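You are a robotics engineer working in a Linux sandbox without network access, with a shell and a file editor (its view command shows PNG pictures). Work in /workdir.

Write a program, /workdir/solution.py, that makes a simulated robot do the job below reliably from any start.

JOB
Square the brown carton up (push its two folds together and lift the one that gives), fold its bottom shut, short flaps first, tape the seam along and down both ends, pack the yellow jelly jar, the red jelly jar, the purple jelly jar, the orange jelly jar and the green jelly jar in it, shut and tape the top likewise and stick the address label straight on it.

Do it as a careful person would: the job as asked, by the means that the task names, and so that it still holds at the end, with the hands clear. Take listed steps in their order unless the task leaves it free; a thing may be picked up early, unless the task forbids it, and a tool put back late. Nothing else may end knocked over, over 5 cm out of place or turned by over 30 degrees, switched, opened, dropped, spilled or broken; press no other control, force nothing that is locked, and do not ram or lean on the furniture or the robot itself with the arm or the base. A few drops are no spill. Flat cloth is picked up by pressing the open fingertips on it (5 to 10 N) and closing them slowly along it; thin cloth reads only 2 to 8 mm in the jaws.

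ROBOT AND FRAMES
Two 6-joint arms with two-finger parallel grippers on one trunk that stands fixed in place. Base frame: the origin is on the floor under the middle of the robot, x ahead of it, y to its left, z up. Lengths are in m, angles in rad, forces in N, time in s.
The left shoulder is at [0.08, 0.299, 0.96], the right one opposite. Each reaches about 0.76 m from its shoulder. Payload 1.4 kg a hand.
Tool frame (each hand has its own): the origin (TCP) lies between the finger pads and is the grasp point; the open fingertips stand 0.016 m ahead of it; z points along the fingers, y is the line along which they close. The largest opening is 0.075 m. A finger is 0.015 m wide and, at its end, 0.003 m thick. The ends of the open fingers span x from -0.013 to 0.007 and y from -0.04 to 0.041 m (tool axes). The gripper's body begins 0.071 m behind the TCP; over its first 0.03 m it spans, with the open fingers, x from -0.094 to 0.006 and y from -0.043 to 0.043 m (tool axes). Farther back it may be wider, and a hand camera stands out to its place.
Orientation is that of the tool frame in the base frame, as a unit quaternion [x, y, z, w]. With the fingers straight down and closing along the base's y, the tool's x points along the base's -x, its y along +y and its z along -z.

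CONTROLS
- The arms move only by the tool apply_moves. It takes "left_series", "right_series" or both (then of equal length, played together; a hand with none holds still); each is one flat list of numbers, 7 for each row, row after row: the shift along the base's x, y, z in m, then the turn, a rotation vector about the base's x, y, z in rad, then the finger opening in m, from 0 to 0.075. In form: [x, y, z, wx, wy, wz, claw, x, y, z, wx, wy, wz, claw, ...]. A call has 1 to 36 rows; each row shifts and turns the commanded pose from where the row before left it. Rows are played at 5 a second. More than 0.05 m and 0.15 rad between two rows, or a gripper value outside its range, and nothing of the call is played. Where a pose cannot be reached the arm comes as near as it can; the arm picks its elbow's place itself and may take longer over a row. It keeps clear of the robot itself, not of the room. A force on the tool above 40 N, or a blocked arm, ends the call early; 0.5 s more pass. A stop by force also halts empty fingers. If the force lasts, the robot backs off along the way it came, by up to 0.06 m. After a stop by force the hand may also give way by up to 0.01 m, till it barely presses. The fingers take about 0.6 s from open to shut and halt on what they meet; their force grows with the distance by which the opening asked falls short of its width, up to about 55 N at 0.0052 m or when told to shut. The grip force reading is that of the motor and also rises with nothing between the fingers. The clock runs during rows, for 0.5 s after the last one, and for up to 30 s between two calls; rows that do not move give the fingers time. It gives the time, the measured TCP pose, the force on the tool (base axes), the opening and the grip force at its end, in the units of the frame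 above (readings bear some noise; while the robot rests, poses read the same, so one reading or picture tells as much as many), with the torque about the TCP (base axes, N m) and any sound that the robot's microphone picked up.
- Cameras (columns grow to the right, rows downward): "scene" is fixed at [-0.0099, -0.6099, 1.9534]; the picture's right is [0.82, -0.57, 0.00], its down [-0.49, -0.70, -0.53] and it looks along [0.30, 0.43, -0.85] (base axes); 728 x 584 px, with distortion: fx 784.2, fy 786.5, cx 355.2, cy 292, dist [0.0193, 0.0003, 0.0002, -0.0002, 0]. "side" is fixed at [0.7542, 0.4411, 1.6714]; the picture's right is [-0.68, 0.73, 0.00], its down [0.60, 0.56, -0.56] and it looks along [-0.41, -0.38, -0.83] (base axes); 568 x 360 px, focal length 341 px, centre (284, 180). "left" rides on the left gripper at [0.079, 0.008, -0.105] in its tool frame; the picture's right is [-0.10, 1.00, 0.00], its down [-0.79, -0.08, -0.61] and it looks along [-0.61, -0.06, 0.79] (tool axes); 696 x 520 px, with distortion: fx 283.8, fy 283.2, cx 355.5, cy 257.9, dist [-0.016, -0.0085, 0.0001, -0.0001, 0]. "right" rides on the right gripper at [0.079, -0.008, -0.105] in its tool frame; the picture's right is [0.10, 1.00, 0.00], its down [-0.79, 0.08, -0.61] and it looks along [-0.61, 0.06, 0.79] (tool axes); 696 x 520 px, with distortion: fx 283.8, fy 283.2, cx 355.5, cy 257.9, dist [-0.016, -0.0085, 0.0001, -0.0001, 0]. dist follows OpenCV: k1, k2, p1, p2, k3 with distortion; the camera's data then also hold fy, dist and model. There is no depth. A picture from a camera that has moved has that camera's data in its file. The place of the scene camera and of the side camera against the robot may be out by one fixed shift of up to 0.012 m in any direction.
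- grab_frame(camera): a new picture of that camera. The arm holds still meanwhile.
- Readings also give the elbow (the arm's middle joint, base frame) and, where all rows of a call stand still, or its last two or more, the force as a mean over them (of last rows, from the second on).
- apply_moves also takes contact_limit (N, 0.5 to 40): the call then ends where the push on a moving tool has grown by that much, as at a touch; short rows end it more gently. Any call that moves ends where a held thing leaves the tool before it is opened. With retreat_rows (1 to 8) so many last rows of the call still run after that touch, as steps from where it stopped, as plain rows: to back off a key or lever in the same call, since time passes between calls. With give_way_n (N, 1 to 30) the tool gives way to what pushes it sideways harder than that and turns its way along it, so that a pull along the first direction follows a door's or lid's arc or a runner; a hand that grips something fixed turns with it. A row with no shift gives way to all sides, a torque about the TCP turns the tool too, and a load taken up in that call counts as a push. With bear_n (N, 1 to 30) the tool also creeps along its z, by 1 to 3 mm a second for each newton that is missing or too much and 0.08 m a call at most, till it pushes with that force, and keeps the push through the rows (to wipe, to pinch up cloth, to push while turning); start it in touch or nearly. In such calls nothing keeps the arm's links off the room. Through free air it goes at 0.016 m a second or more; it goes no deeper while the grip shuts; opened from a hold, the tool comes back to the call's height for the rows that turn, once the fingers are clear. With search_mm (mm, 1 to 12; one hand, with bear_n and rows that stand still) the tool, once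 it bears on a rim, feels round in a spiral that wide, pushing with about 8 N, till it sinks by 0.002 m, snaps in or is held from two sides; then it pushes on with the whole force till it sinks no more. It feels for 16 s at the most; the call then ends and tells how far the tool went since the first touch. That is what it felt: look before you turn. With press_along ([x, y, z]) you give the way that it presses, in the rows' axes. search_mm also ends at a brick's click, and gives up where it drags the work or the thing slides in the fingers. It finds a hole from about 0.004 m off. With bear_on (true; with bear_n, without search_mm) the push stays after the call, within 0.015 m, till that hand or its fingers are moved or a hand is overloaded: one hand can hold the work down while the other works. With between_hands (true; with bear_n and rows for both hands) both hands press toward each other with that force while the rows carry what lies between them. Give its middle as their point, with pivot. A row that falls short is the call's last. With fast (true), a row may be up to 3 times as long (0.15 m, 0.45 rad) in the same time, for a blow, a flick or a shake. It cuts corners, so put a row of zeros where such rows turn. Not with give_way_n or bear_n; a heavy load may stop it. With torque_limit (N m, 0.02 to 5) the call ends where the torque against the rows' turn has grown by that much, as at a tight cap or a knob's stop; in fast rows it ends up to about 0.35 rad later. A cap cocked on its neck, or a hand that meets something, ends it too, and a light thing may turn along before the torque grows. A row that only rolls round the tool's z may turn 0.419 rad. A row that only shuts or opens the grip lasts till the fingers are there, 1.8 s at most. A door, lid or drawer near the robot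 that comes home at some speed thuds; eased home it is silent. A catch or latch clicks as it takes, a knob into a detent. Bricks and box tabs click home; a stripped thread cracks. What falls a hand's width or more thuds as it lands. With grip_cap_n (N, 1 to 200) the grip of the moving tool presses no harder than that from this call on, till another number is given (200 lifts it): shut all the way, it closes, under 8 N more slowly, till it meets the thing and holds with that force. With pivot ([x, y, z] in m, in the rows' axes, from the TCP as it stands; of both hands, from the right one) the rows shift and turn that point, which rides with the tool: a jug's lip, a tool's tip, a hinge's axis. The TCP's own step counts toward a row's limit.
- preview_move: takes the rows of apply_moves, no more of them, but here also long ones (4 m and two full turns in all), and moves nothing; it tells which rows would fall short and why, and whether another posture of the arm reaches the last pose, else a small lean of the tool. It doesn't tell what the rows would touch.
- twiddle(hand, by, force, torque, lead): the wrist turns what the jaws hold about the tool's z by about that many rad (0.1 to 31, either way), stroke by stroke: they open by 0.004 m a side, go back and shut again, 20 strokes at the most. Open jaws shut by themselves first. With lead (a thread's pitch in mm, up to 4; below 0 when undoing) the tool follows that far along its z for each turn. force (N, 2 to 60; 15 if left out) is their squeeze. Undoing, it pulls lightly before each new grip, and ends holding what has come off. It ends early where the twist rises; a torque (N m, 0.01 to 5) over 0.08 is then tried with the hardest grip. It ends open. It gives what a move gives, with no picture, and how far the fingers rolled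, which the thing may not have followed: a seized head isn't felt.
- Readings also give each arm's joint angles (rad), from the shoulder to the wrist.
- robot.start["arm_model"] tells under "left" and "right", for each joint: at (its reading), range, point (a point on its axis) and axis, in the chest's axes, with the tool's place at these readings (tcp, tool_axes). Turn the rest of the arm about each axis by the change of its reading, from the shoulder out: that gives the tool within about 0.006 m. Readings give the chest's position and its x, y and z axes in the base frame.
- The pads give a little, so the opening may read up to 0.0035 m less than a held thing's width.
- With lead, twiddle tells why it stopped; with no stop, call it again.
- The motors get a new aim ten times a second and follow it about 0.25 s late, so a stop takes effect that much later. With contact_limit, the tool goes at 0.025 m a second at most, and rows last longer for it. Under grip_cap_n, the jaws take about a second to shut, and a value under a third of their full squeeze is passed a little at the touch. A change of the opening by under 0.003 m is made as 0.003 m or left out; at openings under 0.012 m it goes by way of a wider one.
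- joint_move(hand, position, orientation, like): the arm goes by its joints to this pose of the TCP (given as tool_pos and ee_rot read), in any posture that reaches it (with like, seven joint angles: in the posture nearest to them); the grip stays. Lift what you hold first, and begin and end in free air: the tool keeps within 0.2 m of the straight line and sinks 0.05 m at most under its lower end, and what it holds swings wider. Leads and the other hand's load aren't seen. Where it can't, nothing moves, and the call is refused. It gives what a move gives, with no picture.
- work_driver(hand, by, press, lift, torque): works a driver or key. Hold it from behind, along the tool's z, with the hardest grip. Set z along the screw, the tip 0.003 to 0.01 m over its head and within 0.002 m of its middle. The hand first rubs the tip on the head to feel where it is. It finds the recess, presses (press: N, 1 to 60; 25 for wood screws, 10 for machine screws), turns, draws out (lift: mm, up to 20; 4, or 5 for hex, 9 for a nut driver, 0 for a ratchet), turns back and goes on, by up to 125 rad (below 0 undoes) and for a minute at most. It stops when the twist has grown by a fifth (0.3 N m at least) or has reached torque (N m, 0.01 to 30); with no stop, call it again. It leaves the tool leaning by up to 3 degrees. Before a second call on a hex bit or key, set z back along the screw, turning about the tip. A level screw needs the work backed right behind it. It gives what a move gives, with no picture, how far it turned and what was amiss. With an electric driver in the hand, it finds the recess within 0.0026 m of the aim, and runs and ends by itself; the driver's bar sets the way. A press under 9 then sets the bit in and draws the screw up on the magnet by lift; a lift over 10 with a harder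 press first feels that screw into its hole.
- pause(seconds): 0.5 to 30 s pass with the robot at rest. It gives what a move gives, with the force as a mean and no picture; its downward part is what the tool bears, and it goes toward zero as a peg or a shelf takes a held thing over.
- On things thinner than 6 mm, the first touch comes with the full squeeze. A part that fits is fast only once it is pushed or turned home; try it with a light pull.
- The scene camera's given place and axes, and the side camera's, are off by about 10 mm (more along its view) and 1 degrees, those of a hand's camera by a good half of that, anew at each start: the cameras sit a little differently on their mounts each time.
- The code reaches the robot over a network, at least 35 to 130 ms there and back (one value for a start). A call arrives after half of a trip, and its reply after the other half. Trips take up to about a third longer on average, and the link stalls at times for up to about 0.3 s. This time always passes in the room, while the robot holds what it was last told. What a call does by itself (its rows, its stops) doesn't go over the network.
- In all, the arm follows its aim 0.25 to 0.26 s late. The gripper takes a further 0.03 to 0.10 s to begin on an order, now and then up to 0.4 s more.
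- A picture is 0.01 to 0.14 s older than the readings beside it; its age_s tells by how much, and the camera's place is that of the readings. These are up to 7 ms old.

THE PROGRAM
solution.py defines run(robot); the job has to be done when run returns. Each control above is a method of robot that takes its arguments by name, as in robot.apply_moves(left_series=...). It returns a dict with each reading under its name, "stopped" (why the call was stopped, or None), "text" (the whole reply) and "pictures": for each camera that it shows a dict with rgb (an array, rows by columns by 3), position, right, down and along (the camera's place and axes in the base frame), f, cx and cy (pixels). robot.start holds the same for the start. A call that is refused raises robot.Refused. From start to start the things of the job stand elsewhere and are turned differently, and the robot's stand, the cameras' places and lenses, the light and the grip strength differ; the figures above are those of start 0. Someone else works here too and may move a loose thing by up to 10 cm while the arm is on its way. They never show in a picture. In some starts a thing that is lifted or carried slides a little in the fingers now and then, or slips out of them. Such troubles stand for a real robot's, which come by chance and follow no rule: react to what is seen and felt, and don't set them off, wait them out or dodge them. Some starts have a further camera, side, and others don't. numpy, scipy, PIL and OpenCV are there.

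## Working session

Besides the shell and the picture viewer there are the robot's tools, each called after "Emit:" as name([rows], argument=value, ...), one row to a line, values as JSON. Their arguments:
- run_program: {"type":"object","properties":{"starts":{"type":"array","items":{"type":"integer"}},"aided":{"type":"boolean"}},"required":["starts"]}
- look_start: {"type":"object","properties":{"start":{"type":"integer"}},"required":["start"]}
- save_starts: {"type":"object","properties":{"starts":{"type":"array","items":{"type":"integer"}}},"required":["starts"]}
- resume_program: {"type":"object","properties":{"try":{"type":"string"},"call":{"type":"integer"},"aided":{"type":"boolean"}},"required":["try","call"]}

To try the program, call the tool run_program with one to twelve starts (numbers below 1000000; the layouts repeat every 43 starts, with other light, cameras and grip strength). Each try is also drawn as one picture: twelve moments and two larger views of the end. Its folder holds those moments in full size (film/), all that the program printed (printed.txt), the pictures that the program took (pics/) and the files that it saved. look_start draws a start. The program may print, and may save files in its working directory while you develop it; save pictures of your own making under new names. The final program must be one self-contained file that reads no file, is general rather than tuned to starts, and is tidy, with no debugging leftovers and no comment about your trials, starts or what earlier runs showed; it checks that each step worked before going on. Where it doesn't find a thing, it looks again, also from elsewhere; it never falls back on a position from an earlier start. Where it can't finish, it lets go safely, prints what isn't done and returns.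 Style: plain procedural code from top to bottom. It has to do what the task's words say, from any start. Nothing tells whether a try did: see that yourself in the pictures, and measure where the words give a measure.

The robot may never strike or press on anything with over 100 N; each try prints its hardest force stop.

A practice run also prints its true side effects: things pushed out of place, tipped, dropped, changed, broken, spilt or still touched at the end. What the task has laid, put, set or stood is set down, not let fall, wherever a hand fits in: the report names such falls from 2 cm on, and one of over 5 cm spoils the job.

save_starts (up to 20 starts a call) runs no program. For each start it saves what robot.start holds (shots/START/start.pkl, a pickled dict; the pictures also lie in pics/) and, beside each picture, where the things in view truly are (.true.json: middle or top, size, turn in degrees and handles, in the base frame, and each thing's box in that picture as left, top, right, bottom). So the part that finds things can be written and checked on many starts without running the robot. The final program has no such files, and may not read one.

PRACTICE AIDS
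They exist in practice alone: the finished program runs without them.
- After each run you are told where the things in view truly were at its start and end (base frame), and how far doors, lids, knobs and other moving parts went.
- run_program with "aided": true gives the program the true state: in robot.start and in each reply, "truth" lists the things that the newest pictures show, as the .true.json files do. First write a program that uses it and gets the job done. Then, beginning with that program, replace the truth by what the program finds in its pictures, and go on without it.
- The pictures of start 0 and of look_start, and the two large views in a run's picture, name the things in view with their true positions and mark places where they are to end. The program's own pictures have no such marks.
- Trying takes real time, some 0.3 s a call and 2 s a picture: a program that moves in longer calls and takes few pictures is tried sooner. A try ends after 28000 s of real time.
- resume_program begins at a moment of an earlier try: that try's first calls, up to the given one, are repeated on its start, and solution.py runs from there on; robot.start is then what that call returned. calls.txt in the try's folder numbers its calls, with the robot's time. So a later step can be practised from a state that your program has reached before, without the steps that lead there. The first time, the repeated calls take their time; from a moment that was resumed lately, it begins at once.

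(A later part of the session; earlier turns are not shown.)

```bash
cd /workdir; cat src/d_carton* src/g_plan* src/h_look* src/j_close* src/k_carry*
```

```text
# ---------------------------------------------------------------- the carton's shape
# Its frame: u along the seam, w across it, z out of the opening that is worked on, origin in that opening's middle.
# Flaps, in this order: at -u, +u (the short ones), -w, +w (the long ones); they stand at 0 and lie shut at 90 degrees.

HALF_LENGTH, HALF_WIDTH, WALL, FLAP, CARD = 0.11, 0.075, 0.101, 0.076, 0.0035
CLUTTER, BACK = 0.075, 0.7
LYING, STANDING = 90, 0


def carton(x, y, table, yaw, skew, flaps, stance, under):
    """The carton at rest on the table, with its walls and flaps as boxes."""
    across = vec(np.cos(rad(skew)), np.sin(rad(skew)), 0)
    aslant = vec(across[1], -across[0], 0)
    parts = []
    for k, (to, along, half, out) in enumerate([(-HALF_LENGTH * EX, across, HALF_WIDTH, -aslant), (HALF_LENGTH * EX, across, HALF_WIDTH, aslant),
                                                (-HALF_WIDTH * across, EX, HALF_LENGTH, -EY), (HALF_WIDTH * across, EX, HALF_LENGTH, EY)]):
        sunk = CARD * (k < 2)
        parts.append((to + out * CARD / 2 - EZ * WALL / 2, (along, EZ, out), (half, WALL / 2 - sunk)))
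        for up, a, hinge in ((EZ, rad(flaps[k]), 0), (-EZ, rad(under), WALL)):
            lies, face = up * np.cos(a) - out * np.sin(a), out * np.cos(a) + up * np.sin(a)
            parts.append((to - EZ * hinge - up * sunk + face * CARD / 2 + lies * FLAP / 2, (along, lies, face), (half - 0.003, FLAP / 2)))
    axes = rot_z(rad(yaw)) @ rot_x(rad(stance))
    height = CARD + (HALF_WIDTH * across[1] if stance == LYING else WALL + (FLAP - CARD) * (under < 45))
    middle = vec(x, y, table + height)
    boxes = [(middle + axes @ m, axes @ np.array(A).T, vec(*half, CARD / 2)) for m, A, half in parts]
    return SimpleNamespace(middle=middle, axes=axes, table=table, yaw=yaw, skew=skew, flaps=np.array(flaps, float),
                           stance=stance, under=under, boxes=boxes)


def body(box):
    return box.middle - box.axes[:, 2] * WALL / 2


def carton_boxes():
    return S.box.boxes if S.box else []


# ---------------------------------------------------------------- choosing poses

def frame(middle, axes):
    return SimpleNamespace(middle=middle, axes=axes)


def on(base, tip, R, claw=0.0, push=(0, 0, 0)):
    """A waypoint in a frame such as the carton's: the fingertips' place, the hand's axes, its opening and its push."""
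    R = base.axes @ R
    return base.middle + base.axes @ tip - R @ TIP, R, claw, np.r_[base.axes @ push, 0, 0, 0]


def tip_in(base, hand):
    p, R = where(hand)
    return (p + R @ TIP - base.middle) @ base.axes


def backed(waypoint, by):
    p, R, claw, _ = waypoint
    return p - by * R[:, 2], R, claw, NO_PUSH


def thing_boxes(*but):
    return [box for name, known in S.things.items() if name not in but for box in known.boxes]


def edge_balls(*cartons):
    edges = np.vstack([box_edges(box.boxes)[0] for box in cartons])
    return np.c_[edges, np.zeros(len(edges))]


def room_for(group):
    """The least gap between these balls and the things on the table."""
    near = [box for box in thing_boxes() if cdist([box[0]], group[:, :3]).min() < np.linalg.norm(box[2]) + 0.05]
    return gaps(group, near).min()


def spare(hand, waypoints, boxes=(), others=balls(), back=0.0):
    """How well the arm fits at these poses, and on the way in from that far back: 1 is amply, below 0 not at all."""
    least = min(min(reserve(hand, *w[:2]) for w in waypoints) / 0.12, 1)
    if least < 0:
        return least - 10
    group = np.array([pose_balls(hand, w) for w in [*waypoints, backed(waypoints[0], back)]])
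    room = gaps(group, [*boxes, *ROBOT_BOXES, slab(S.table - 0.005), slab(S.table + 0.3, BACK + 0.03)], others)
    return min(least, (room / np.minimum(0.4 * group[..., 3], 0.01)).min())


def choose(options, worth, enough=0.8):
    """The first option that is good enough, or else the best one, with its worth."""
    best = (None, -np.inf)
    for option in options:
        value = worth(option)
        if value > best[1]:
            best = (option, value)
        if value >= enough:
            break
    return best


# ---------------------------------------------------------------- looking

CAMERAS, USUAL_TABLE, LEAST_TABLE = (LEFT, RIGHT, SCENE), 0.735, {LEFT: 0.41, RIGHT: 0.55}


def rest_pose(hand):
    """Out of the way, with the camera on the working place."""
    return vec(0.28, 0.28 * SIDE[hand], S.table + 0.27), pointing(-45 * SIDE[hand], 22)


def rest(*hands):
    for hand in hands:
        travel(hand, pose(hand, *rest_pose(hand), 0.0 if S.grip[hand] else WIDE))


def look_around():
    """Pictures from many sides, taken with the hands that hold nothing."""
    views = []
    for hand in (h for h in HANDS if not busy(h)):
        for entry in SURVEY[1:7]:
            if spare(hand, [survey_pose(hand, *entry)], carton_boxes(), other_arm(hand)) >= 1:
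                with suppress(Trouble):
                    travel(hand, survey_pose(hand, *entry))
                    views.append(look(hand))
        rest(hand)
    return views + [look(SCENE)]


def survey():
    S.table = USUAL_TABLE
    views = calibrate()
    for _ in range(2):
        S.box = S.box or find_flat_carton(views, S.table, 0.01)
        S.table = S.box.table if S.box else S.table
        for name in (GUN, LABEL, "green", "purple", "red", "yellow", "orange"):
            found = S.things.get(name) or find_thing(views, name)
            if found:
                S.things[name] = found
        missing = [name for name in (GUN, LABEL, *JARS) if name not in S.things] + ["carton"] * (not S.box)
        if not missing:
            break
        views += [v for v in look_around() if v["hand"] in HANDS]
    else:
        raise Trouble("not found: " + ", ".join(missing))
    S.reach = {h: max(LEAST_TABLE[h], *(SIDE[h] * S.things[name].p[1] for name in JARS)) for h in HANDS}
    rest(*HANDS)
    place_scene_camera(look(SCENE))


def other_stances(box):
    """How the carton may have come to rest instead, as long as it is empty."""
    if box.skew < 25 or any(S.packed.values()):
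        return []
    taped = box.under > 45 or S.tape_holds
    shapes = [(0, LYING, 90 * taped), (0, STANDING, 90 * taped)] + [(90, STANDING, 0)] * taped
    return [carton(*(body(box) - rot_z(rad(box.yaw))[:, 1] * WALL / 2 * (stance == LYING))[:2], box.table, box.yaw, box.skew, [flaps] * 4, stance, under)
            for flaps, stance, under in shapes if (stance, under) != (box.stance, box.under)]


def see_carton(place=0.008, yaw=3, skew=0, flaps=0, cameras=CAMERAS):
    """Brings what is known of the carton up to date; tells how far it is from where it was thought to be."""
    expect(table=S.table)
    S.views = [look(c) for c in cameras]
    box, score = follow_carton(S.views, S.box, place, yaw, skew, flaps)
    if score < 0.42:
        S.views = [look(c) for c in CAMERAS]
        box, score = max((follow_carton(S.views, guess, 0.05, 15, 2 * skew, 2 * np.asarray(flaps)) for guess in [S.box, *other_stances(S.box)]),
                         key=lambda fit: fit[1])
    if score < 0.42:
        raise Trouble("the carton is not to be seen")
    old, S.box = S.box, box
    return np.linalg.norm(box.middle - old.middle) + 0.1 * abs(rad(box.yaw - old.yaw))


def expect(**changes):
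    """Notes what a step should have done to the carton."""
    box = S.box
    S.box = carton(**{**dict(x=box.middle[0], y=box.middle[1], table=box.table, yaw=box.yaw, skew=box.skew, flaps=box.flaps,
                             stance=box.stance, under=box.under), **changes})


# ---------------------------------------------------------------- folding the flaps shut

LEFT_FLAP, RIGHT_FLAP, NEAR_FLAP, FAR_FLAP = range(4)
CREASE_MOMENT, FLAP_REST = (0.31, 0.31, 0.46, 0.46), 50
ACROSS_FLAT, ACROSS_WIDE = pointing(90, 33, 90), pointing(90, 25)
NEAR_TOUCH = 0.06, 0.0, pointing(75, 35, 90)
NEAR_CORNER, STRADDLE, ROOF_FORCE, WEDGED = 0.036, -0.028, 16, 87.5


def at(u, w, z, R, claw=0.0, push=(0, 0, 0)):
    return on(S.box, (u, w, z), R, claw, push)


def on_flap(flap, angle, r, along, R, claw=0.0, press=0.0, off=0.0):
    """Fingertips on the outside of a flap that stands at this angle, r from its crease; of open jaws, the outer one."""
    out, a, R = (-EX, EX, -EY, EY)[flap], rad(angle), R(angle) if callable(R) else R
    crease = out * HALF_LENGTH - CARD * EZ + along * EY if flap < NEAR_FLAP else out * HALF_WIDTH + along * EX
    face, lies = out * np.cos(a) + EZ * np.sin(a), EZ * np.cos(a) - out * np.sin(a)
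    inward = -R[:, 1] * np.sign(R[:, 1] @ out) * claw / 2
    return at(*crease + r * lies + (0.005 + off) * face + inward, R, claw, -press * face)


def endwise(angle):
    """The right hand's axes on its flap: flatter than the flap's normal, so that the soft wrist gives way toward the flap's edge."""
    return pointing(188, np.interp(angle, (15, 100), (82, 55)))


def set_flap(flap, angle):
    expect(flaps=np.where(np.arange(4) == flap, angle, S.box.flaps))


def braced(hand, path):
    """The hand's path, and one on which the other hand stays and takes up its level push."""
    p, R, claw, push = S.aim[OTHER[hand]]
    if not busy(OTHER[hand]):
        return {hand: path}
    against = [np.r_[w[3][:2], 0, np.cross(w[0] - p, w[3][:3]) * EZ * holds_flap(OTHER[hand])] for w in path]
    return {hand: path, OTHER[hand]: [(p, R, claw, push * (0, 0, 1, 1, 1, 0) - a) for a in against]}


def fold(hand, flap, *touch, end=90, hold=0, halfway=None):
    """The fingertips follow a flap round its crease; they may then press it down to hold the carton."""
    start = S.box.flaps[flap]
    moment, ramp = (CREASE_MOMENT[flap], 15) if start < 10 else (0.85 * CREASE_MOMENT[flap], 35)
    move(hand, on_flap(flap, start, *touch, off=0.012), on_flap(flap, start, *touch, off=-0.002), speed=0.06)
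    way = [on_flap(flap, a, *touch, press=moment / touch[0] * np.clip((a - start) / ramp, 0, 1)) for a in np.linspace(start, end, 9)[1:]]
    for k in (0, 2, 4, 6):
        if halfway and k == 4:
            halfway()
        move_both(braced(hand, way[k:k + 2]), speed=0.04)
        if np.linalg.norm(where(hand)[0] - S.aim[hand][0]) > 0.035:
            raise Trouble("a flap did not fold")
    if hold:
        push_with(hand, -hold * EZ)
        settle(hand, within=0.004, most=4)
    note("fold", flap, tip_in(S.box, hand) * 1000, tsum())
    set_flap(flap, end)
    if hold and not -0.006 < tip_in(S.box, hand)[2] < 0.014:
        raise Trouble("a long flap does not lie level under the fingers")


def unfold(hand, flap, *touch):
    """Lets the flap spring up, and stops clear of it."""
    S.trim[hand] = np.zeros(6)
    move(hand, on_flap(flap, FLAP_REST, *touch, off=0.015), speed=0.06)
    set_flap(flap, FLAP_REST)


def square_up():
    """While the right hand holds the far wall, the left one pushes the left flap round till the corners are square."""
    def pusher(skew, off, press):
        a = rad(skew)
        out = vec(-np.sin(a), np.cos(a), 0)
        return on(squared, vec(-HALF_LENGTH - NEAR_CORNER * np.cos(a), HALF_WIDTH - NEAR_CORNER * np.sin(a), 0.058) + off * out, ACROSS_FLAT, 0.0, -press * out)

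    skew = S.box.skew
    squared = frame(S.box.middle + S.box.axes @ (HALF_WIDTH * vec(np.cos(rad(skew)), np.sin(rad(skew)) - 1, 0)), S.box.axes)
    travel(LEFT, pusher(skew, 0.04, 0))
    move(LEFT, pusher(skew, 0.006, 0), pusher((skew + 85) / 2, 0.006, 2), pusher(85, 0.006, 2), speed=0.05)
    expect(x=squared.middle[0], y=squared.middle[1], skew=90)


def pinch_flap(hand, flap, u, r, R, outward=0):
    """Takes a long flap between the jaws, r from its crease, and holds it as it stands or some degrees farther out."""
    def grip(angle, claw):
        side, skew = (1 if flap == FAR_FLAP else -1), rad(S.box.skew)
        crease, bent = vec(u + side * HALF_WIDTH * np.cos(skew), side * (HALF_WIDTH * np.sin(skew) + CARD / 2), 0), rot_x(side * rad(angle))
        return at(*crease + bent @ (r * EZ + R @ TIP), bent @ R, claw)

    for _ in range(3):
        angle = S.box.flaps[flap] - outward
        travel(hand, backed(grip(angle, 0.04), 0.05))
        move(hand, grip(angle, 0.04), speed=0.08)
        settle(hand, within=0.003)
        close(hand)
        if holds_flap(hand):
            return
        let_go_of_flap(hand)
        see_carton(0.01, 4, 3, 6)
    raise Trouble("a flap was missed")


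def let_go_of_flap(hand):
    ease(hand)
    move(hand, *[pose(hand, claw=0.02)] * 3)
    shift(hand, -0.07 * S.aim[hand][1][:, 2], speed=0.08)


def hold_far_flap(to_bend):
    """To be bent, the flap is taken by its right end, so flat that the hand rolls past the near flap."""
    by_end = (0.088, 0.052, pointing(180, 70)) if S.box.under < 45 else (0.094, 0.05, pointing(180, 68))
    if not holds_flap(RIGHT):
        pinch_flap(RIGHT, FAR_FLAP, *(by_end if to_bend else (0.025, FLAP - 0.017, pointing(180, 40))))


def draw_into_place():
    """If the standing carton is off the working place, the right hand draws it there by the far flap."""
    bent = S.box.flaps[FAR_FLAP] > 20
    for _ in range(2):
        goal, yaw = working_place(S.box.skew)
        if np.linalg.norm((goal - S.box.middle)[:2]) < 0.014 and abs(yaw - S.box.yaw) < 4.5:
            break
        note("draw")
        hold_far_flap(bent)
        (p, R), Q = where(RIGHT), rot_z(rad(yaw - S.box.yaw))
        move(RIGHT, pose(RIGHT, goal + Q @ (p - S.box.middle * (1, 1, 0)), Q @ R), speed=0.04)
        settle(RIGHT, within=0.003, most=4)
        expect(x=goal[0], y=goal[1], yaw=yaw)
        if bent:
            let_go_of_flap(RIGHT)
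        see_carton(0.008, 3, 2, 4)


def bend_left_flap():
    """The right hand holds the far flap meanwhile."""
    fold(LEFT, LEFT_FLAP, 0.06, HALF_WIDTH - NEAR_CORNER, ACROSS_FLAT, end=100)
    unfold(LEFT, LEFT_FLAP, 0.055, 0.02, ACROSS_FLAT)
    shift(LEFT, 0.05 * EZ)
    see_carton(0.008, 3, 2, (8, 3, 3, 3))


def hold_near_flap():
    pinch_flap(LEFT, NEAR_FLAP, -0.05, 0.066, pointing(90, 4, -90), 5)


def change_holding_hand():
    hold_near_flap()
    let_go_of_flap(RIGHT)
    see_carton(0.005, 2, 2, (5, 3, 3, 3))


def fold_right_flap():
    """The left hand holds the near flap meanwhile. The flap wedges the corners square; the right hand ends keeping it level."""
    touch = 0.062, NEAR_CORNER - HALF_WIDTH, endwise
    travel(RIGHT, on_flap(RIGHT_FLAP, S.box.flaps[RIGHT_FLAP], *touch, off=0.025))
    fold(RIGHT, RIGHT_FLAP, *touch, end=100)
    middle = S.box.middle + S.box.axes[:, 0] * HALF_WIDTH * (np.cos(rad(WEDGED)) - np.cos(rad(S.box.skew)))
    expect(x=middle[0], y=middle[1], skew=WEDGED)
    touch = 0.04, 0.005, pointing(188, 68)
    unfold(RIGHT, RIGHT_FLAP, *touch)
    fold(RIGHT, RIGHT_FLAP, *touch, end=88)
    push_with(RIGHT, -5.5 * EZ)
    settle(RIGHT, within=0.002, most=3, in_depth=True)
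    note("kept", tip_in(S.box, RIGHT) * 1000, force(RIGHT), terr(S.box), tsum())


def straddle_short_flaps():
    """The left hand folds its flap and slides on till it has one short flap under each finger."""
    let_go_of_flap(LEFT)
    touch = 0.058, STRADDLE, rot_y(-rad(10)) @ ACROSS_WIDE, WIDE
    travel(LEFT, on_flap(LEFT_FLAP, FLAP_REST, *touch, off=0.025))
    see_carton(0.005, 2, 1, (6, 4, 2, 2))
    fold(LEFT, LEFT_FLAP, *touch, end=92)
    move_both(braced(LEFT, [at(-0.002, STRADDLE, 0.005, touch[2], WIDE, (1, 0, -3.2))]), speed=0.02)
    settle(LEFT, within=0.002, most=2)
    note("slid", tip_in(S.box, LEFT) * 1000, tip_in(S.box, RIGHT) * 1000, terr(S.box), tsum())
    move_both(braced(LEFT, [at(0, STRADDLE, -0.005, ACROSS_WIDE, WIDE, (0, 0, -4.5))]), speed=0.02)
    settle(LEFT, within=0.002, most=2)
    ease(RIGHT)
    move(RIGHT, at(0.11, 0, 0.02, pointing(188, 68)), at(0.15, 0.02, 0.06, pointing(180, 68), 0.04), speed=0.07)
    expect(flaps=[98, 98, *S.box.flaps[2:]])
    see_carton(0.005, 2, 0, 2)


def press_short_flaps():
    """They lie under the bent far flap already; the left hand comes down on them from above."""
    travel(LEFT, at(0, STRADDLE - 0.02, 0.06, ACROSS_WIDE, WIDE))
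    move(LEFT, at(0, STRADDLE, 0.01, ACROSS_WIDE, WIDE), at(0, STRADDLE, -0.005, ACROSS_WIDE, WIDE, (0, 0, -4.5)), speed=0.04)
    expect(flaps=[98, 98, *S.box.flaps[2:]])


def turn_far_flap(angle):
    """The right hand, which grips the far flap, bends it about its crease."""
    (p, R), crease, u = where(RIGHT), S.box.middle + HALF_WIDTH * S.box.axes[:, 1], S.box.axes[:, 0]
    push, by = S.aim[RIGHT][3] * (1, 1, 0, 0, 0, 1) + np.r_[-2 * EZ, 0.35 * u], angle - S.box.flaps[FAR_FLAP]
    for a in np.linspace(0, rad(by), 2 + int(abs(by) / 22))[1:]:
        move(RIGHT, (crease + turn(u * a) @ (p - crease), turn(u * a) @ R, 0.0, push), speed=0.04)
        if not holds_flap(RIGHT) or np.linalg.norm(miss(RIGHT)[:3]) > 0.018:
            raise Trouble("the far flap is jammed")
    set_flap(FAR_FLAP, angle)


def fold_near_flap(halfway=None):
    travel(LEFT, on_flap(NEAR_FLAP, S.box.flaps[NEAR_FLAP], *NEAR_TOUCH, off=0.025))
    fold(LEFT, NEAR_FLAP, *NEAR_TOUCH, hold=15, halfway=halfway)


def bend_long_flaps():
    """The far flap keeps the short ones down till the near one is over them, and then makes way for it."""
    hold_far_flap(True)
    turn_far_flap(56)
    ease(LEFT)
    move(LEFT, *[at(0, STRADDLE - w, z, ACROSS_WIDE, WIDE) for w, z in ((0, 0.01), (0.02, 0.05), (0.04, 0.1))], speed=0.06)
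    fold_near_flap(lambda: turn_far_flap(42))
    let_go_of_flap(RIGHT)
    expect(flaps=[90, 90, 90, 27])
    see_carton(0.005, 2, 0, (0, 0, 3, 6))


def shut_far_flap():
    touch = 0.058, 0.07, pointing(205, 50)
    travel(RIGHT, on_flap(FAR_FLAP, S.box.flaps[FAR_FLAP], *touch, off=0.025))
    fold(RIGHT, FAR_FLAP, *touch, hold=14)


def shut_near_flap():
    """The left hand ends holding both long flaps down near the left end, and the right one lets go."""
    touch = 0.056, -0.065, pointing(90, 8, -90), 0.036
    travel(LEFT, on_flap(NEAR_FLAP, S.box.flaps[NEAR_FLAP], *touch, off=0.025))
    see_carton(0.005, 2, 0, (0, 0, 6, 3))
    fold(LEFT, NEAR_FLAP, *touch, hold=ROOF_FORCE)
    if busy(RIGHT):
        ease(RIGHT)
        shift(RIGHT, S.box.axes @ (0.04, 0.02, 0.06), speed=0.06)
    see_carton(0.005, 2)


# ---------------------------------------------------------------- carrying things

GUN_NOSE = balls((-0.035, 0.02, 0, 0.028), (0, 0, 0.015, 0.013), (0, 0, -0.015, 0.013), (-0.005, 0.045, 0, 0.026))
GUN_BALLS = np.vstack([GUN_NOSE, balls(*[(x, 0.0335, 0, 0.017) for x in (-0.275, -0.25, -0.225, -0.2, -0.175)]),
                       np.c_[circle(ROLL, 0.028, 6)[0], [0.028] * 6]])
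BODIES = {GUN: (GUN_BALLS, 3.7, vec(-0.114, 0.044, 0)), LABEL: (balls(), 0.0, 0 * EZ),
          **{name: (balls((0, 0, 0.024, 0.025), (0, 0, 0.042, 0.025)), 1.2, 0.03 * EZ) for name in JARS}}


def hold(hand, name, p, R):
    """Notes how a thing lies in the hand."""
    place, axes = where(hand)
    S.grip[hand] = grip = SimpleNamespace(name=name, p=(p - place) @ axes, R=axes.T @ R)
    shape, weight, middle = BODIES[name]
    S.held[hand], S.load[hand] = placed(shape, grip.p, grip.R), (weight, grip.p + grip.R @ middle)
    S.things.pop(name, None)


def unhold(hand):
    S.grip[hand], S.held[hand], S.load[hand] = None, balls(), NO_LOAD


def held_pose(hand):
    p, R = where(hand)
    return p + R @ S.grip[hand].p, R @ S.grip[hand].R


def bring(hand, p, R, push=0 * EZ):
    """The waypoint that puts the held thing at this pose, where it pushes with its origin."""
    axes = R @ S.grip[hand].R.T
    place = p - axes @ S.grip[hand].p
    return place, axes, S.aim[hand][2], np.r_[push, np.cross(p - place - axes @ TIP, push)]


def seek(name):
    found = find_thing(look_around(), name)
    if not found:
        raise Trouble(f"the {name} is not to be seen")
    S.things[name] = found


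def see_thing(name, hand):
    """Looks at a thing from close by; tells if it is where it was thought to be."""
    old = S.things.pop(name)
    found = find_thing([look(hand), look(SCENE)], name, old)
    if not found:
        seek(name)
        return False
    S.things[name] = found
    note("thing", name, herr(name, found.p, found.R))
    return np.linalg.norm(found.p - old.p) + 0.15 * np.linalg.norm(rotvec(found.R @ old.R.T)) < 0.015


def approach(hand, name, grip_on, back):
    """Brings the open hand before a thing, which may have been moved meanwhile, and gives the pose for gripping it."""
    if name not in S.things:
        seek(name)
    for _ in range(4):
        travel(hand, backed(grip_on(S.things[name]), back))
        if see_thing(name, hand):
            S.taken_from[name], goal = S.things[name], grip_on(S.things[name])
            if np.linalg.norm(rotvec(goal[1] @ S.aim[hand][1].T)) > 0.25:
                travel(hand, backed(goal, back))
            return goal
    raise Trouble(f"the {name} does not keep its place")


def close(hand):
    move(hand, *[pose(hand, claw=0.0)] * 3)


def set_down(hand, p, R, claw):
    """Lowers the held thing till it stands, and opens the hand."""
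    move(hand, bring(hand, p + 0.012 * EZ, R), speed=0.08)
    settle(hand, within=0.002, most=4)
    move(hand, bring(hand, p - 0.002 * EZ, R), speed=0.03)
    note("down", miss(hand)[:3] * 1000, force(hand), herr(S.grip[hand].name, *held_pose(hand)))
    S.things[S.grip[hand].name] = thing(S.grip[hand].name, p, R)
    unhold(hand)
    move(hand, *[S.aim[hand]] * 2, *[pose(hand, claw=claw)] * 3)
```

```bash
cd /workdir; cat src/m_turn* src/o_label* src/p_job*
```

```text
# ---------------------------------------------------------------- turning the carton over

SQUEEZE, BALANCE = 7, -0.011


def squeezing(centre, axes, gap=0.0, press=0.0):
    """Both hands' fingertips on the end walls of a carton that is placed like this; the left ones are apart, so that it turns with them."""
    waypoints = {}
    for hand, lean, spin, claw in ((LEFT, 80, 0, 0.036), (RIGHT, 76, 270, 0.0)):
        out, along = END[hand] * EX, vec(0, np.sin(rad(lean)), -np.cos(rad(lean)))
        R = tool_axes(along * np.cos(rad(40)) - out * np.sin(rad(40)), -out) @ rot_z(rad(spin))
        waypoints[hand] = on(frame(centre, axes), out * (HALF_LENGTH + CARD + 0.003 + gap) + BALANCE * EZ, R, claw, -press * out)
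    return waypoints


def tip_over():
    """Takes the carton between both hands and lays it down with its open end toward the robot."""
    def tipped(pitch, x, y, height, yaw, gap=0.0, press=SQUEEZE):
        return squeezing(vec(x, y, S.table + height), rot_z(rad(yaw)) @ rot_x(-rad(pitch)), gap, press)

    for hand, goal in squeezing(body(S.box) + 0.03 * EZ, S.box.axes, 0.04).items():
        travel(hand, goal)
    see_carton(0.005, 2)
    centre, axes, yaw = body(S.box), S.box.axes, S.box.yaw
    together(squeezing(centre, axes, 0.02), speed=0.1)
    settle(*HANDS)
    together(squeezing(centre, axes), *[squeezing(centre, axes, 0, SQUEEZE)] * 2, speed=0.04)
    x, y = 0.435, choose((0, -0.015, -0.03), lambda side: min(
        spare(h, [w], thing_boxes()) for h, w in tipped(90, 0.435, side, 0.078, -90, 0.02).items()), 0.3)[0]
    together(tipped(0, *centre[:2], 0.18, yaw), tipped(22, 0.44, 0.02, 0.2, (yaw - 100) / 2), tipped(45, 0.44, y / 2, 0.2, -100),
             tipped(68, 0.43, y, 0.19, -92), tipped(90, x, y, 0.15, -90), tipped(90, x, y, 0.078, -90), speed=0.06)
    together(*[tipped(90, x, y, z, -90, gap, 0) for z, gap in ((0.078, 0), (0.078, 0.02), (0.16, 0.04))], speed=0.05)
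    S.box = carton(x - WALL / 2, y, S.table, -90, 90, [0] * 4, LYING, 90)
    rest(*HANDS)
    see_carton(0.012, 6)


# ---------------------------------------------------------------- the label

LABEL_YAW, LABEL_LANE, FAR_END, FREE_LENGTH = -166, -0.027, -0.057, 0.1


def turn_for_label():
    """Pushes the near wall by its left end, so that the carton turns till the left hand can lay the label along it."""
    see_carton(0.005, 2)
    for _ in range(3):
        pivot = S.box.middle + 0.085 * S.box.axes[:, 0]
        if S.box.yaw > LABEL_YAW + 9:
            push_carton(vec(-0.085, -HALF_WIDTH - CARD, -0.03), EY, pivot + rot_z(rad(LABEL_YAW - S.box.yaw)) @ (S.box.middle - pivot), LABEL_YAW)


def whiteness(views, p, R):
    """How much of the label's shape looks white there."""
    return colour_layer(views, p + patch(-0.045, 0.045, -0.03, 0.03)[None] @ R.T, "white").mean()


def label_grip(label):
    """Open jaws over and under the end that stands out from the feeder."""
    def at_tilt(tilt):
        return on(frame(label.p, label.R), (0.014 - LABEL_HALF[0], 0, 0), pointing(0, tilt, -90), 0.03)

    return at_tilt(choose((62, 56, 68, 50), lambda tilt: spare(LEFT, [at_tilt(tilt)], back=0.08))[0])


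def take_label():
    goal = approach(LEFT, LABEL, label_grip, 0.08)
    label = S.things[LABEL]
    move(LEFT, (goal[0] - 0.03 * label.R[:, 0], *goal[1:]), speed=0.06)
    settle(LEFT)
    move(LEFT, goal, speed=0.04)
    settle(LEFT)
    close(LEFT)
    move(LEFT, *[pose(LEFT, goal[0] + label.R @ by) for by in ((-0.01, 0, 0.015), (-0.03, 0, 0.055), (-0.05, 0, 0.115))], speed=0.035)
    travel(LEFT, laying(34, 0.05))
    if whiteness([look(camera) for camera in CAMERAS], label.p, label.R) > 0.35:
        raise Trouble("the label stayed on the feeder")
    hold(LEFT, LABEL, *where(LEFT))
    S.things["feeder"] = label


def laying(slope, up=0.0):
    """The left hand, which holds the label at this slope with its far end on the carton."""
    a = rad(slope)
    return at(FAR_END + FREE_LENGTH * np.cos(a), LABEL_LANE, 0.004 + up + FREE_LENGTH * np.sin(a), pointing(180, 68, -90))


def lay_label():
    """The left hand lays the label down from its far end; the right one holds it there while the left draws off, then wipes it on."""
    def wiper(along, up=0.0, press=0):
        return at(FAR_END + along, LABEL_LANE, 0.006 + up, R, 0.0, (0, 0, -press))

    see_carton(0.004, 1)
    travel(LEFT, laying(34, 0.03), speed=0.1)
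    settle(LEFT)
    move(LEFT, *[laying(slope) for slope in (34, 25, 15, 6)], speed=0.04)
    settle(LEFT)
    R, _ = choose([pointing(h, t, r) for t in (35, 25, 45) for h in (230, 215, 245) for r in (0, 90, -90)],
                  lambda R: spare(RIGHT, [at(FAR_END + s, LABEL_LANE, z, R) for s, z in ((0.02, 0.04), (0.05, 0.006))], (), other_arm(RIGHT)))
    note("wiper", _, [(t.get("centre"), t.get("yaw"), t.get("tilt")) for t in truth(LABEL)])
    travel(RIGHT, wiper(0.015, 0.04))
    settle(RIGHT)
    move(RIGHT, wiper(0.015), wiper(0.015, 0, 6), wiper(0.05, 0, 6), wiper(0.05, 0, 11), speed=0.04)
    unhold(LEFT)
    move(LEFT, *[pose(LEFT, claw=0.012)] * 3)
    back, place = S.box.axes[:, 0], S.aim[LEFT][0]
    move(LEFT, pose(LEFT, place + 0.035 * back), pose(LEFT, place + 0.04 * back + 0.04 * EZ), speed=0.03)
    rest(LEFT)
    move(RIGHT, wiper(0.05, 0, 5), wiper(0.108, 0, 5), wiper(0.108), wiper(0.108, 0.05), speed=0.04)
    rest(RIGHT)
    view = look_from(LEFT, -0.02, -0.02, 0.08, pointing(120, 25))
    see_carton(0.005, 2)
    note("label", truth(LABEL), [t.get("yaw") for t in truth("brown carton")])
    if whiteness([view], S.box.middle + S.box.axes @ (0, LABEL_LANE, CARD), S.box.axes) < 0.4:
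        raise Trouble("the label is not on the carton")


# ---------------------------------------------------------------- after a trouble

def back_off(hand):
    """Takes the hand off the work; it lets go of all but a thing that it carries."""
    if S.grip[hand] and not (holds_gun(hand) or holds_jar(hand) or S.grip[hand].name == LABEL):
        S.things[S.grip[hand].name] = S.taken_from[S.grip[hand].name]
        unhold(hand)
    ease(hand)
    if not S.grip[hand] and holds(hand, -1, 1):
        move(hand, *[pose(hand, claw=opening(hand) + 0.015)] * 3)
    p, R = where(hand)
    inside = S.box and S.box.stance == STANDING and (abs(tip_in(S.box, hand)[:2]) < (HALF_LENGTH, HALF_WIDTH)).all()
    if inside or S.grip[hand]:
        shift(hand, max(0.08, S.box.middle[2] + 0.13 - p[2]) * EZ, speed=0.08)
    else:
        shift(hand, 0.06 * unit(EZ - 2 * R[:, 2]), speed=0.08)


def put_back(hand):
    if S.grip[hand].name == GUN:
        put_gun_back()
    elif S.grip[hand].name in JARS:
        stand_jar(hand, S.taken_from[S.grip[hand].name].p)


def withdraw():
    """Empties the hands and takes them out of the way, as far as that can be done."""
    for hand in HANDS:
        with suppress(Trouble):
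            back_off(hand)
    for hand in sorted(HANDS, key=lambda h: bool(S.grip[h])):
        with suppress(Trouble):
            if S.grip[hand]:
                put_back(hand)
            rest(hand)


def see_carton_anew():
    """Folded flaps that no tape holds have sprung up part of the way, but a bent far flap keeps the short ones down."""
    loose = S.box.stance == STANDING and not S.tape_holds
    sprung = loose and S.box.flaps.max() > 15
    if sprung:
        expect(flaps=[50, 50, 25, 25])
    see_carton(0.015, 6, 8 * (S.box.skew > 10), loose * vec(20, 20, 16, 16))
    if sprung:
        short, spread = (86, 0) if S.box.flaps[FAR_FLAP] > 15 else (30, 14)
        expect(flaps=[short, short, *S.box.flaps[2:]])
        see_carton(0.005, 2, 2, (spread, spread, 4, 4))


def persist(step, *arguments):
    """Does a step; after a trouble it takes the hands away, looks at the carton again and tries anew."""
    for attempt in range(5):
        try:
            if attempt and S.box:
                see_carton_anew()
            return step(*arguments)
        except (Trouble, ValueError) as trouble:
            print(f"{step.__name__.replace('_', ' ')}: {trouble}")
            withdraw()
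    raise Trouble("a step failed again and again")


# ---------------------------------------------------------------- the job

def square_carton():
    if S.box.skew < 25:
        clear_the_way()
        open_up()
    if S.box.stance == LYING:
        stand_up()


def fold_short_flaps():
    hold_far_flap(False)
    if S.box.skew < 80:
        square_up()
    else:
        travel(LEFT, on_flap(LEFT_FLAP, S.box.flaps[LEFT_FLAP], 0.06, HALF_WIDTH - NEAR_CORNER, ACROSS_FLAT, off=0.03))
        see_carton(0.005, 2)
    bend_left_flap()
    draw_into_place()
    change_holding_hand()
    fold_right_flap()
    straddle_short_flaps()


def fold_shut():
    """Goes on from wherever the flaps stand."""
    if not S.tape_holds:
        draw_into_place()
        if S.box.flaps[FAR_FLAP] < 15:
            fold_short_flaps()
        elif S.box.flaps[NEAR_FLAP] < 15:
            press_short_flaps()
        if S.box.flaps[NEAR_FLAP] < 35:
            bend_long_flaps()
        else:
            fold_near_flap()
        shut_far_flap()
        unfold(LEFT, NEAR_FLAP, *NEAR_TOUCH)
    shut_near_flap()


def shut_and_tape():
    if RIGHT in S.untaped:
        put_gun_back()
        fold_shut()
        tape_right_half()
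        S.untaped.remove(RIGHT)
        lift_off(LEFT)
        rest(LEFT)
    if LEFT in S.untaped:
        tape_left_half()
        S.untaped.remove(LEFT)
        rest(RIGHT)
    put_gun_back()
    rest(RIGHT)
    expect(flaps=[90] * 4)
    see_carton(0.005, 2, 2)
    S.untaped = {hand for hand in HANDS if tape_missing(hand)}
    if S.untaped:
        raise Trouble("the tape does not cover the seam")


def turn_over():
    if S.box.under < 45:
        tip_over()
    if S.box.stance == LYING:
        stand_up()
        let_go_of_flap(RIGHT)
    if S.box.under < 45:
        raise Trouble("the carton is still upside down")
    S.untaped, S.tape_holds = set(HANDS), False
    expect(flaps=[0] * 4, skew=90)
    rest(RIGHT)


def stick_label():
    if not S.grip[LEFT]:
        turn_for_label()
        take_label()
    lay_label()


STEPS = [("finding the things", survey), ("squaring the carton up", square_carton), ("shutting and taping the bottom", shut_and_tape),
         ("turning the carton over", turn_over), *[(f"packing the {name} jar", pack_jar, name) for name in JARS],
         ("shutting and taping the top", shut_and_tape), ("sticking the label on", stick_label)]


def run(robot):
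    begin(robot)
    for done, (title, *step) in enumerate(STEPS):
        note("STEP", done, title)
        try:
            persist(*step)
        except Trouble:
            print("Not done: " + ", ".join(title for title, *_ in STEPS[done:]))
            return
    print("The carton is packed, taped and labelled.")
```

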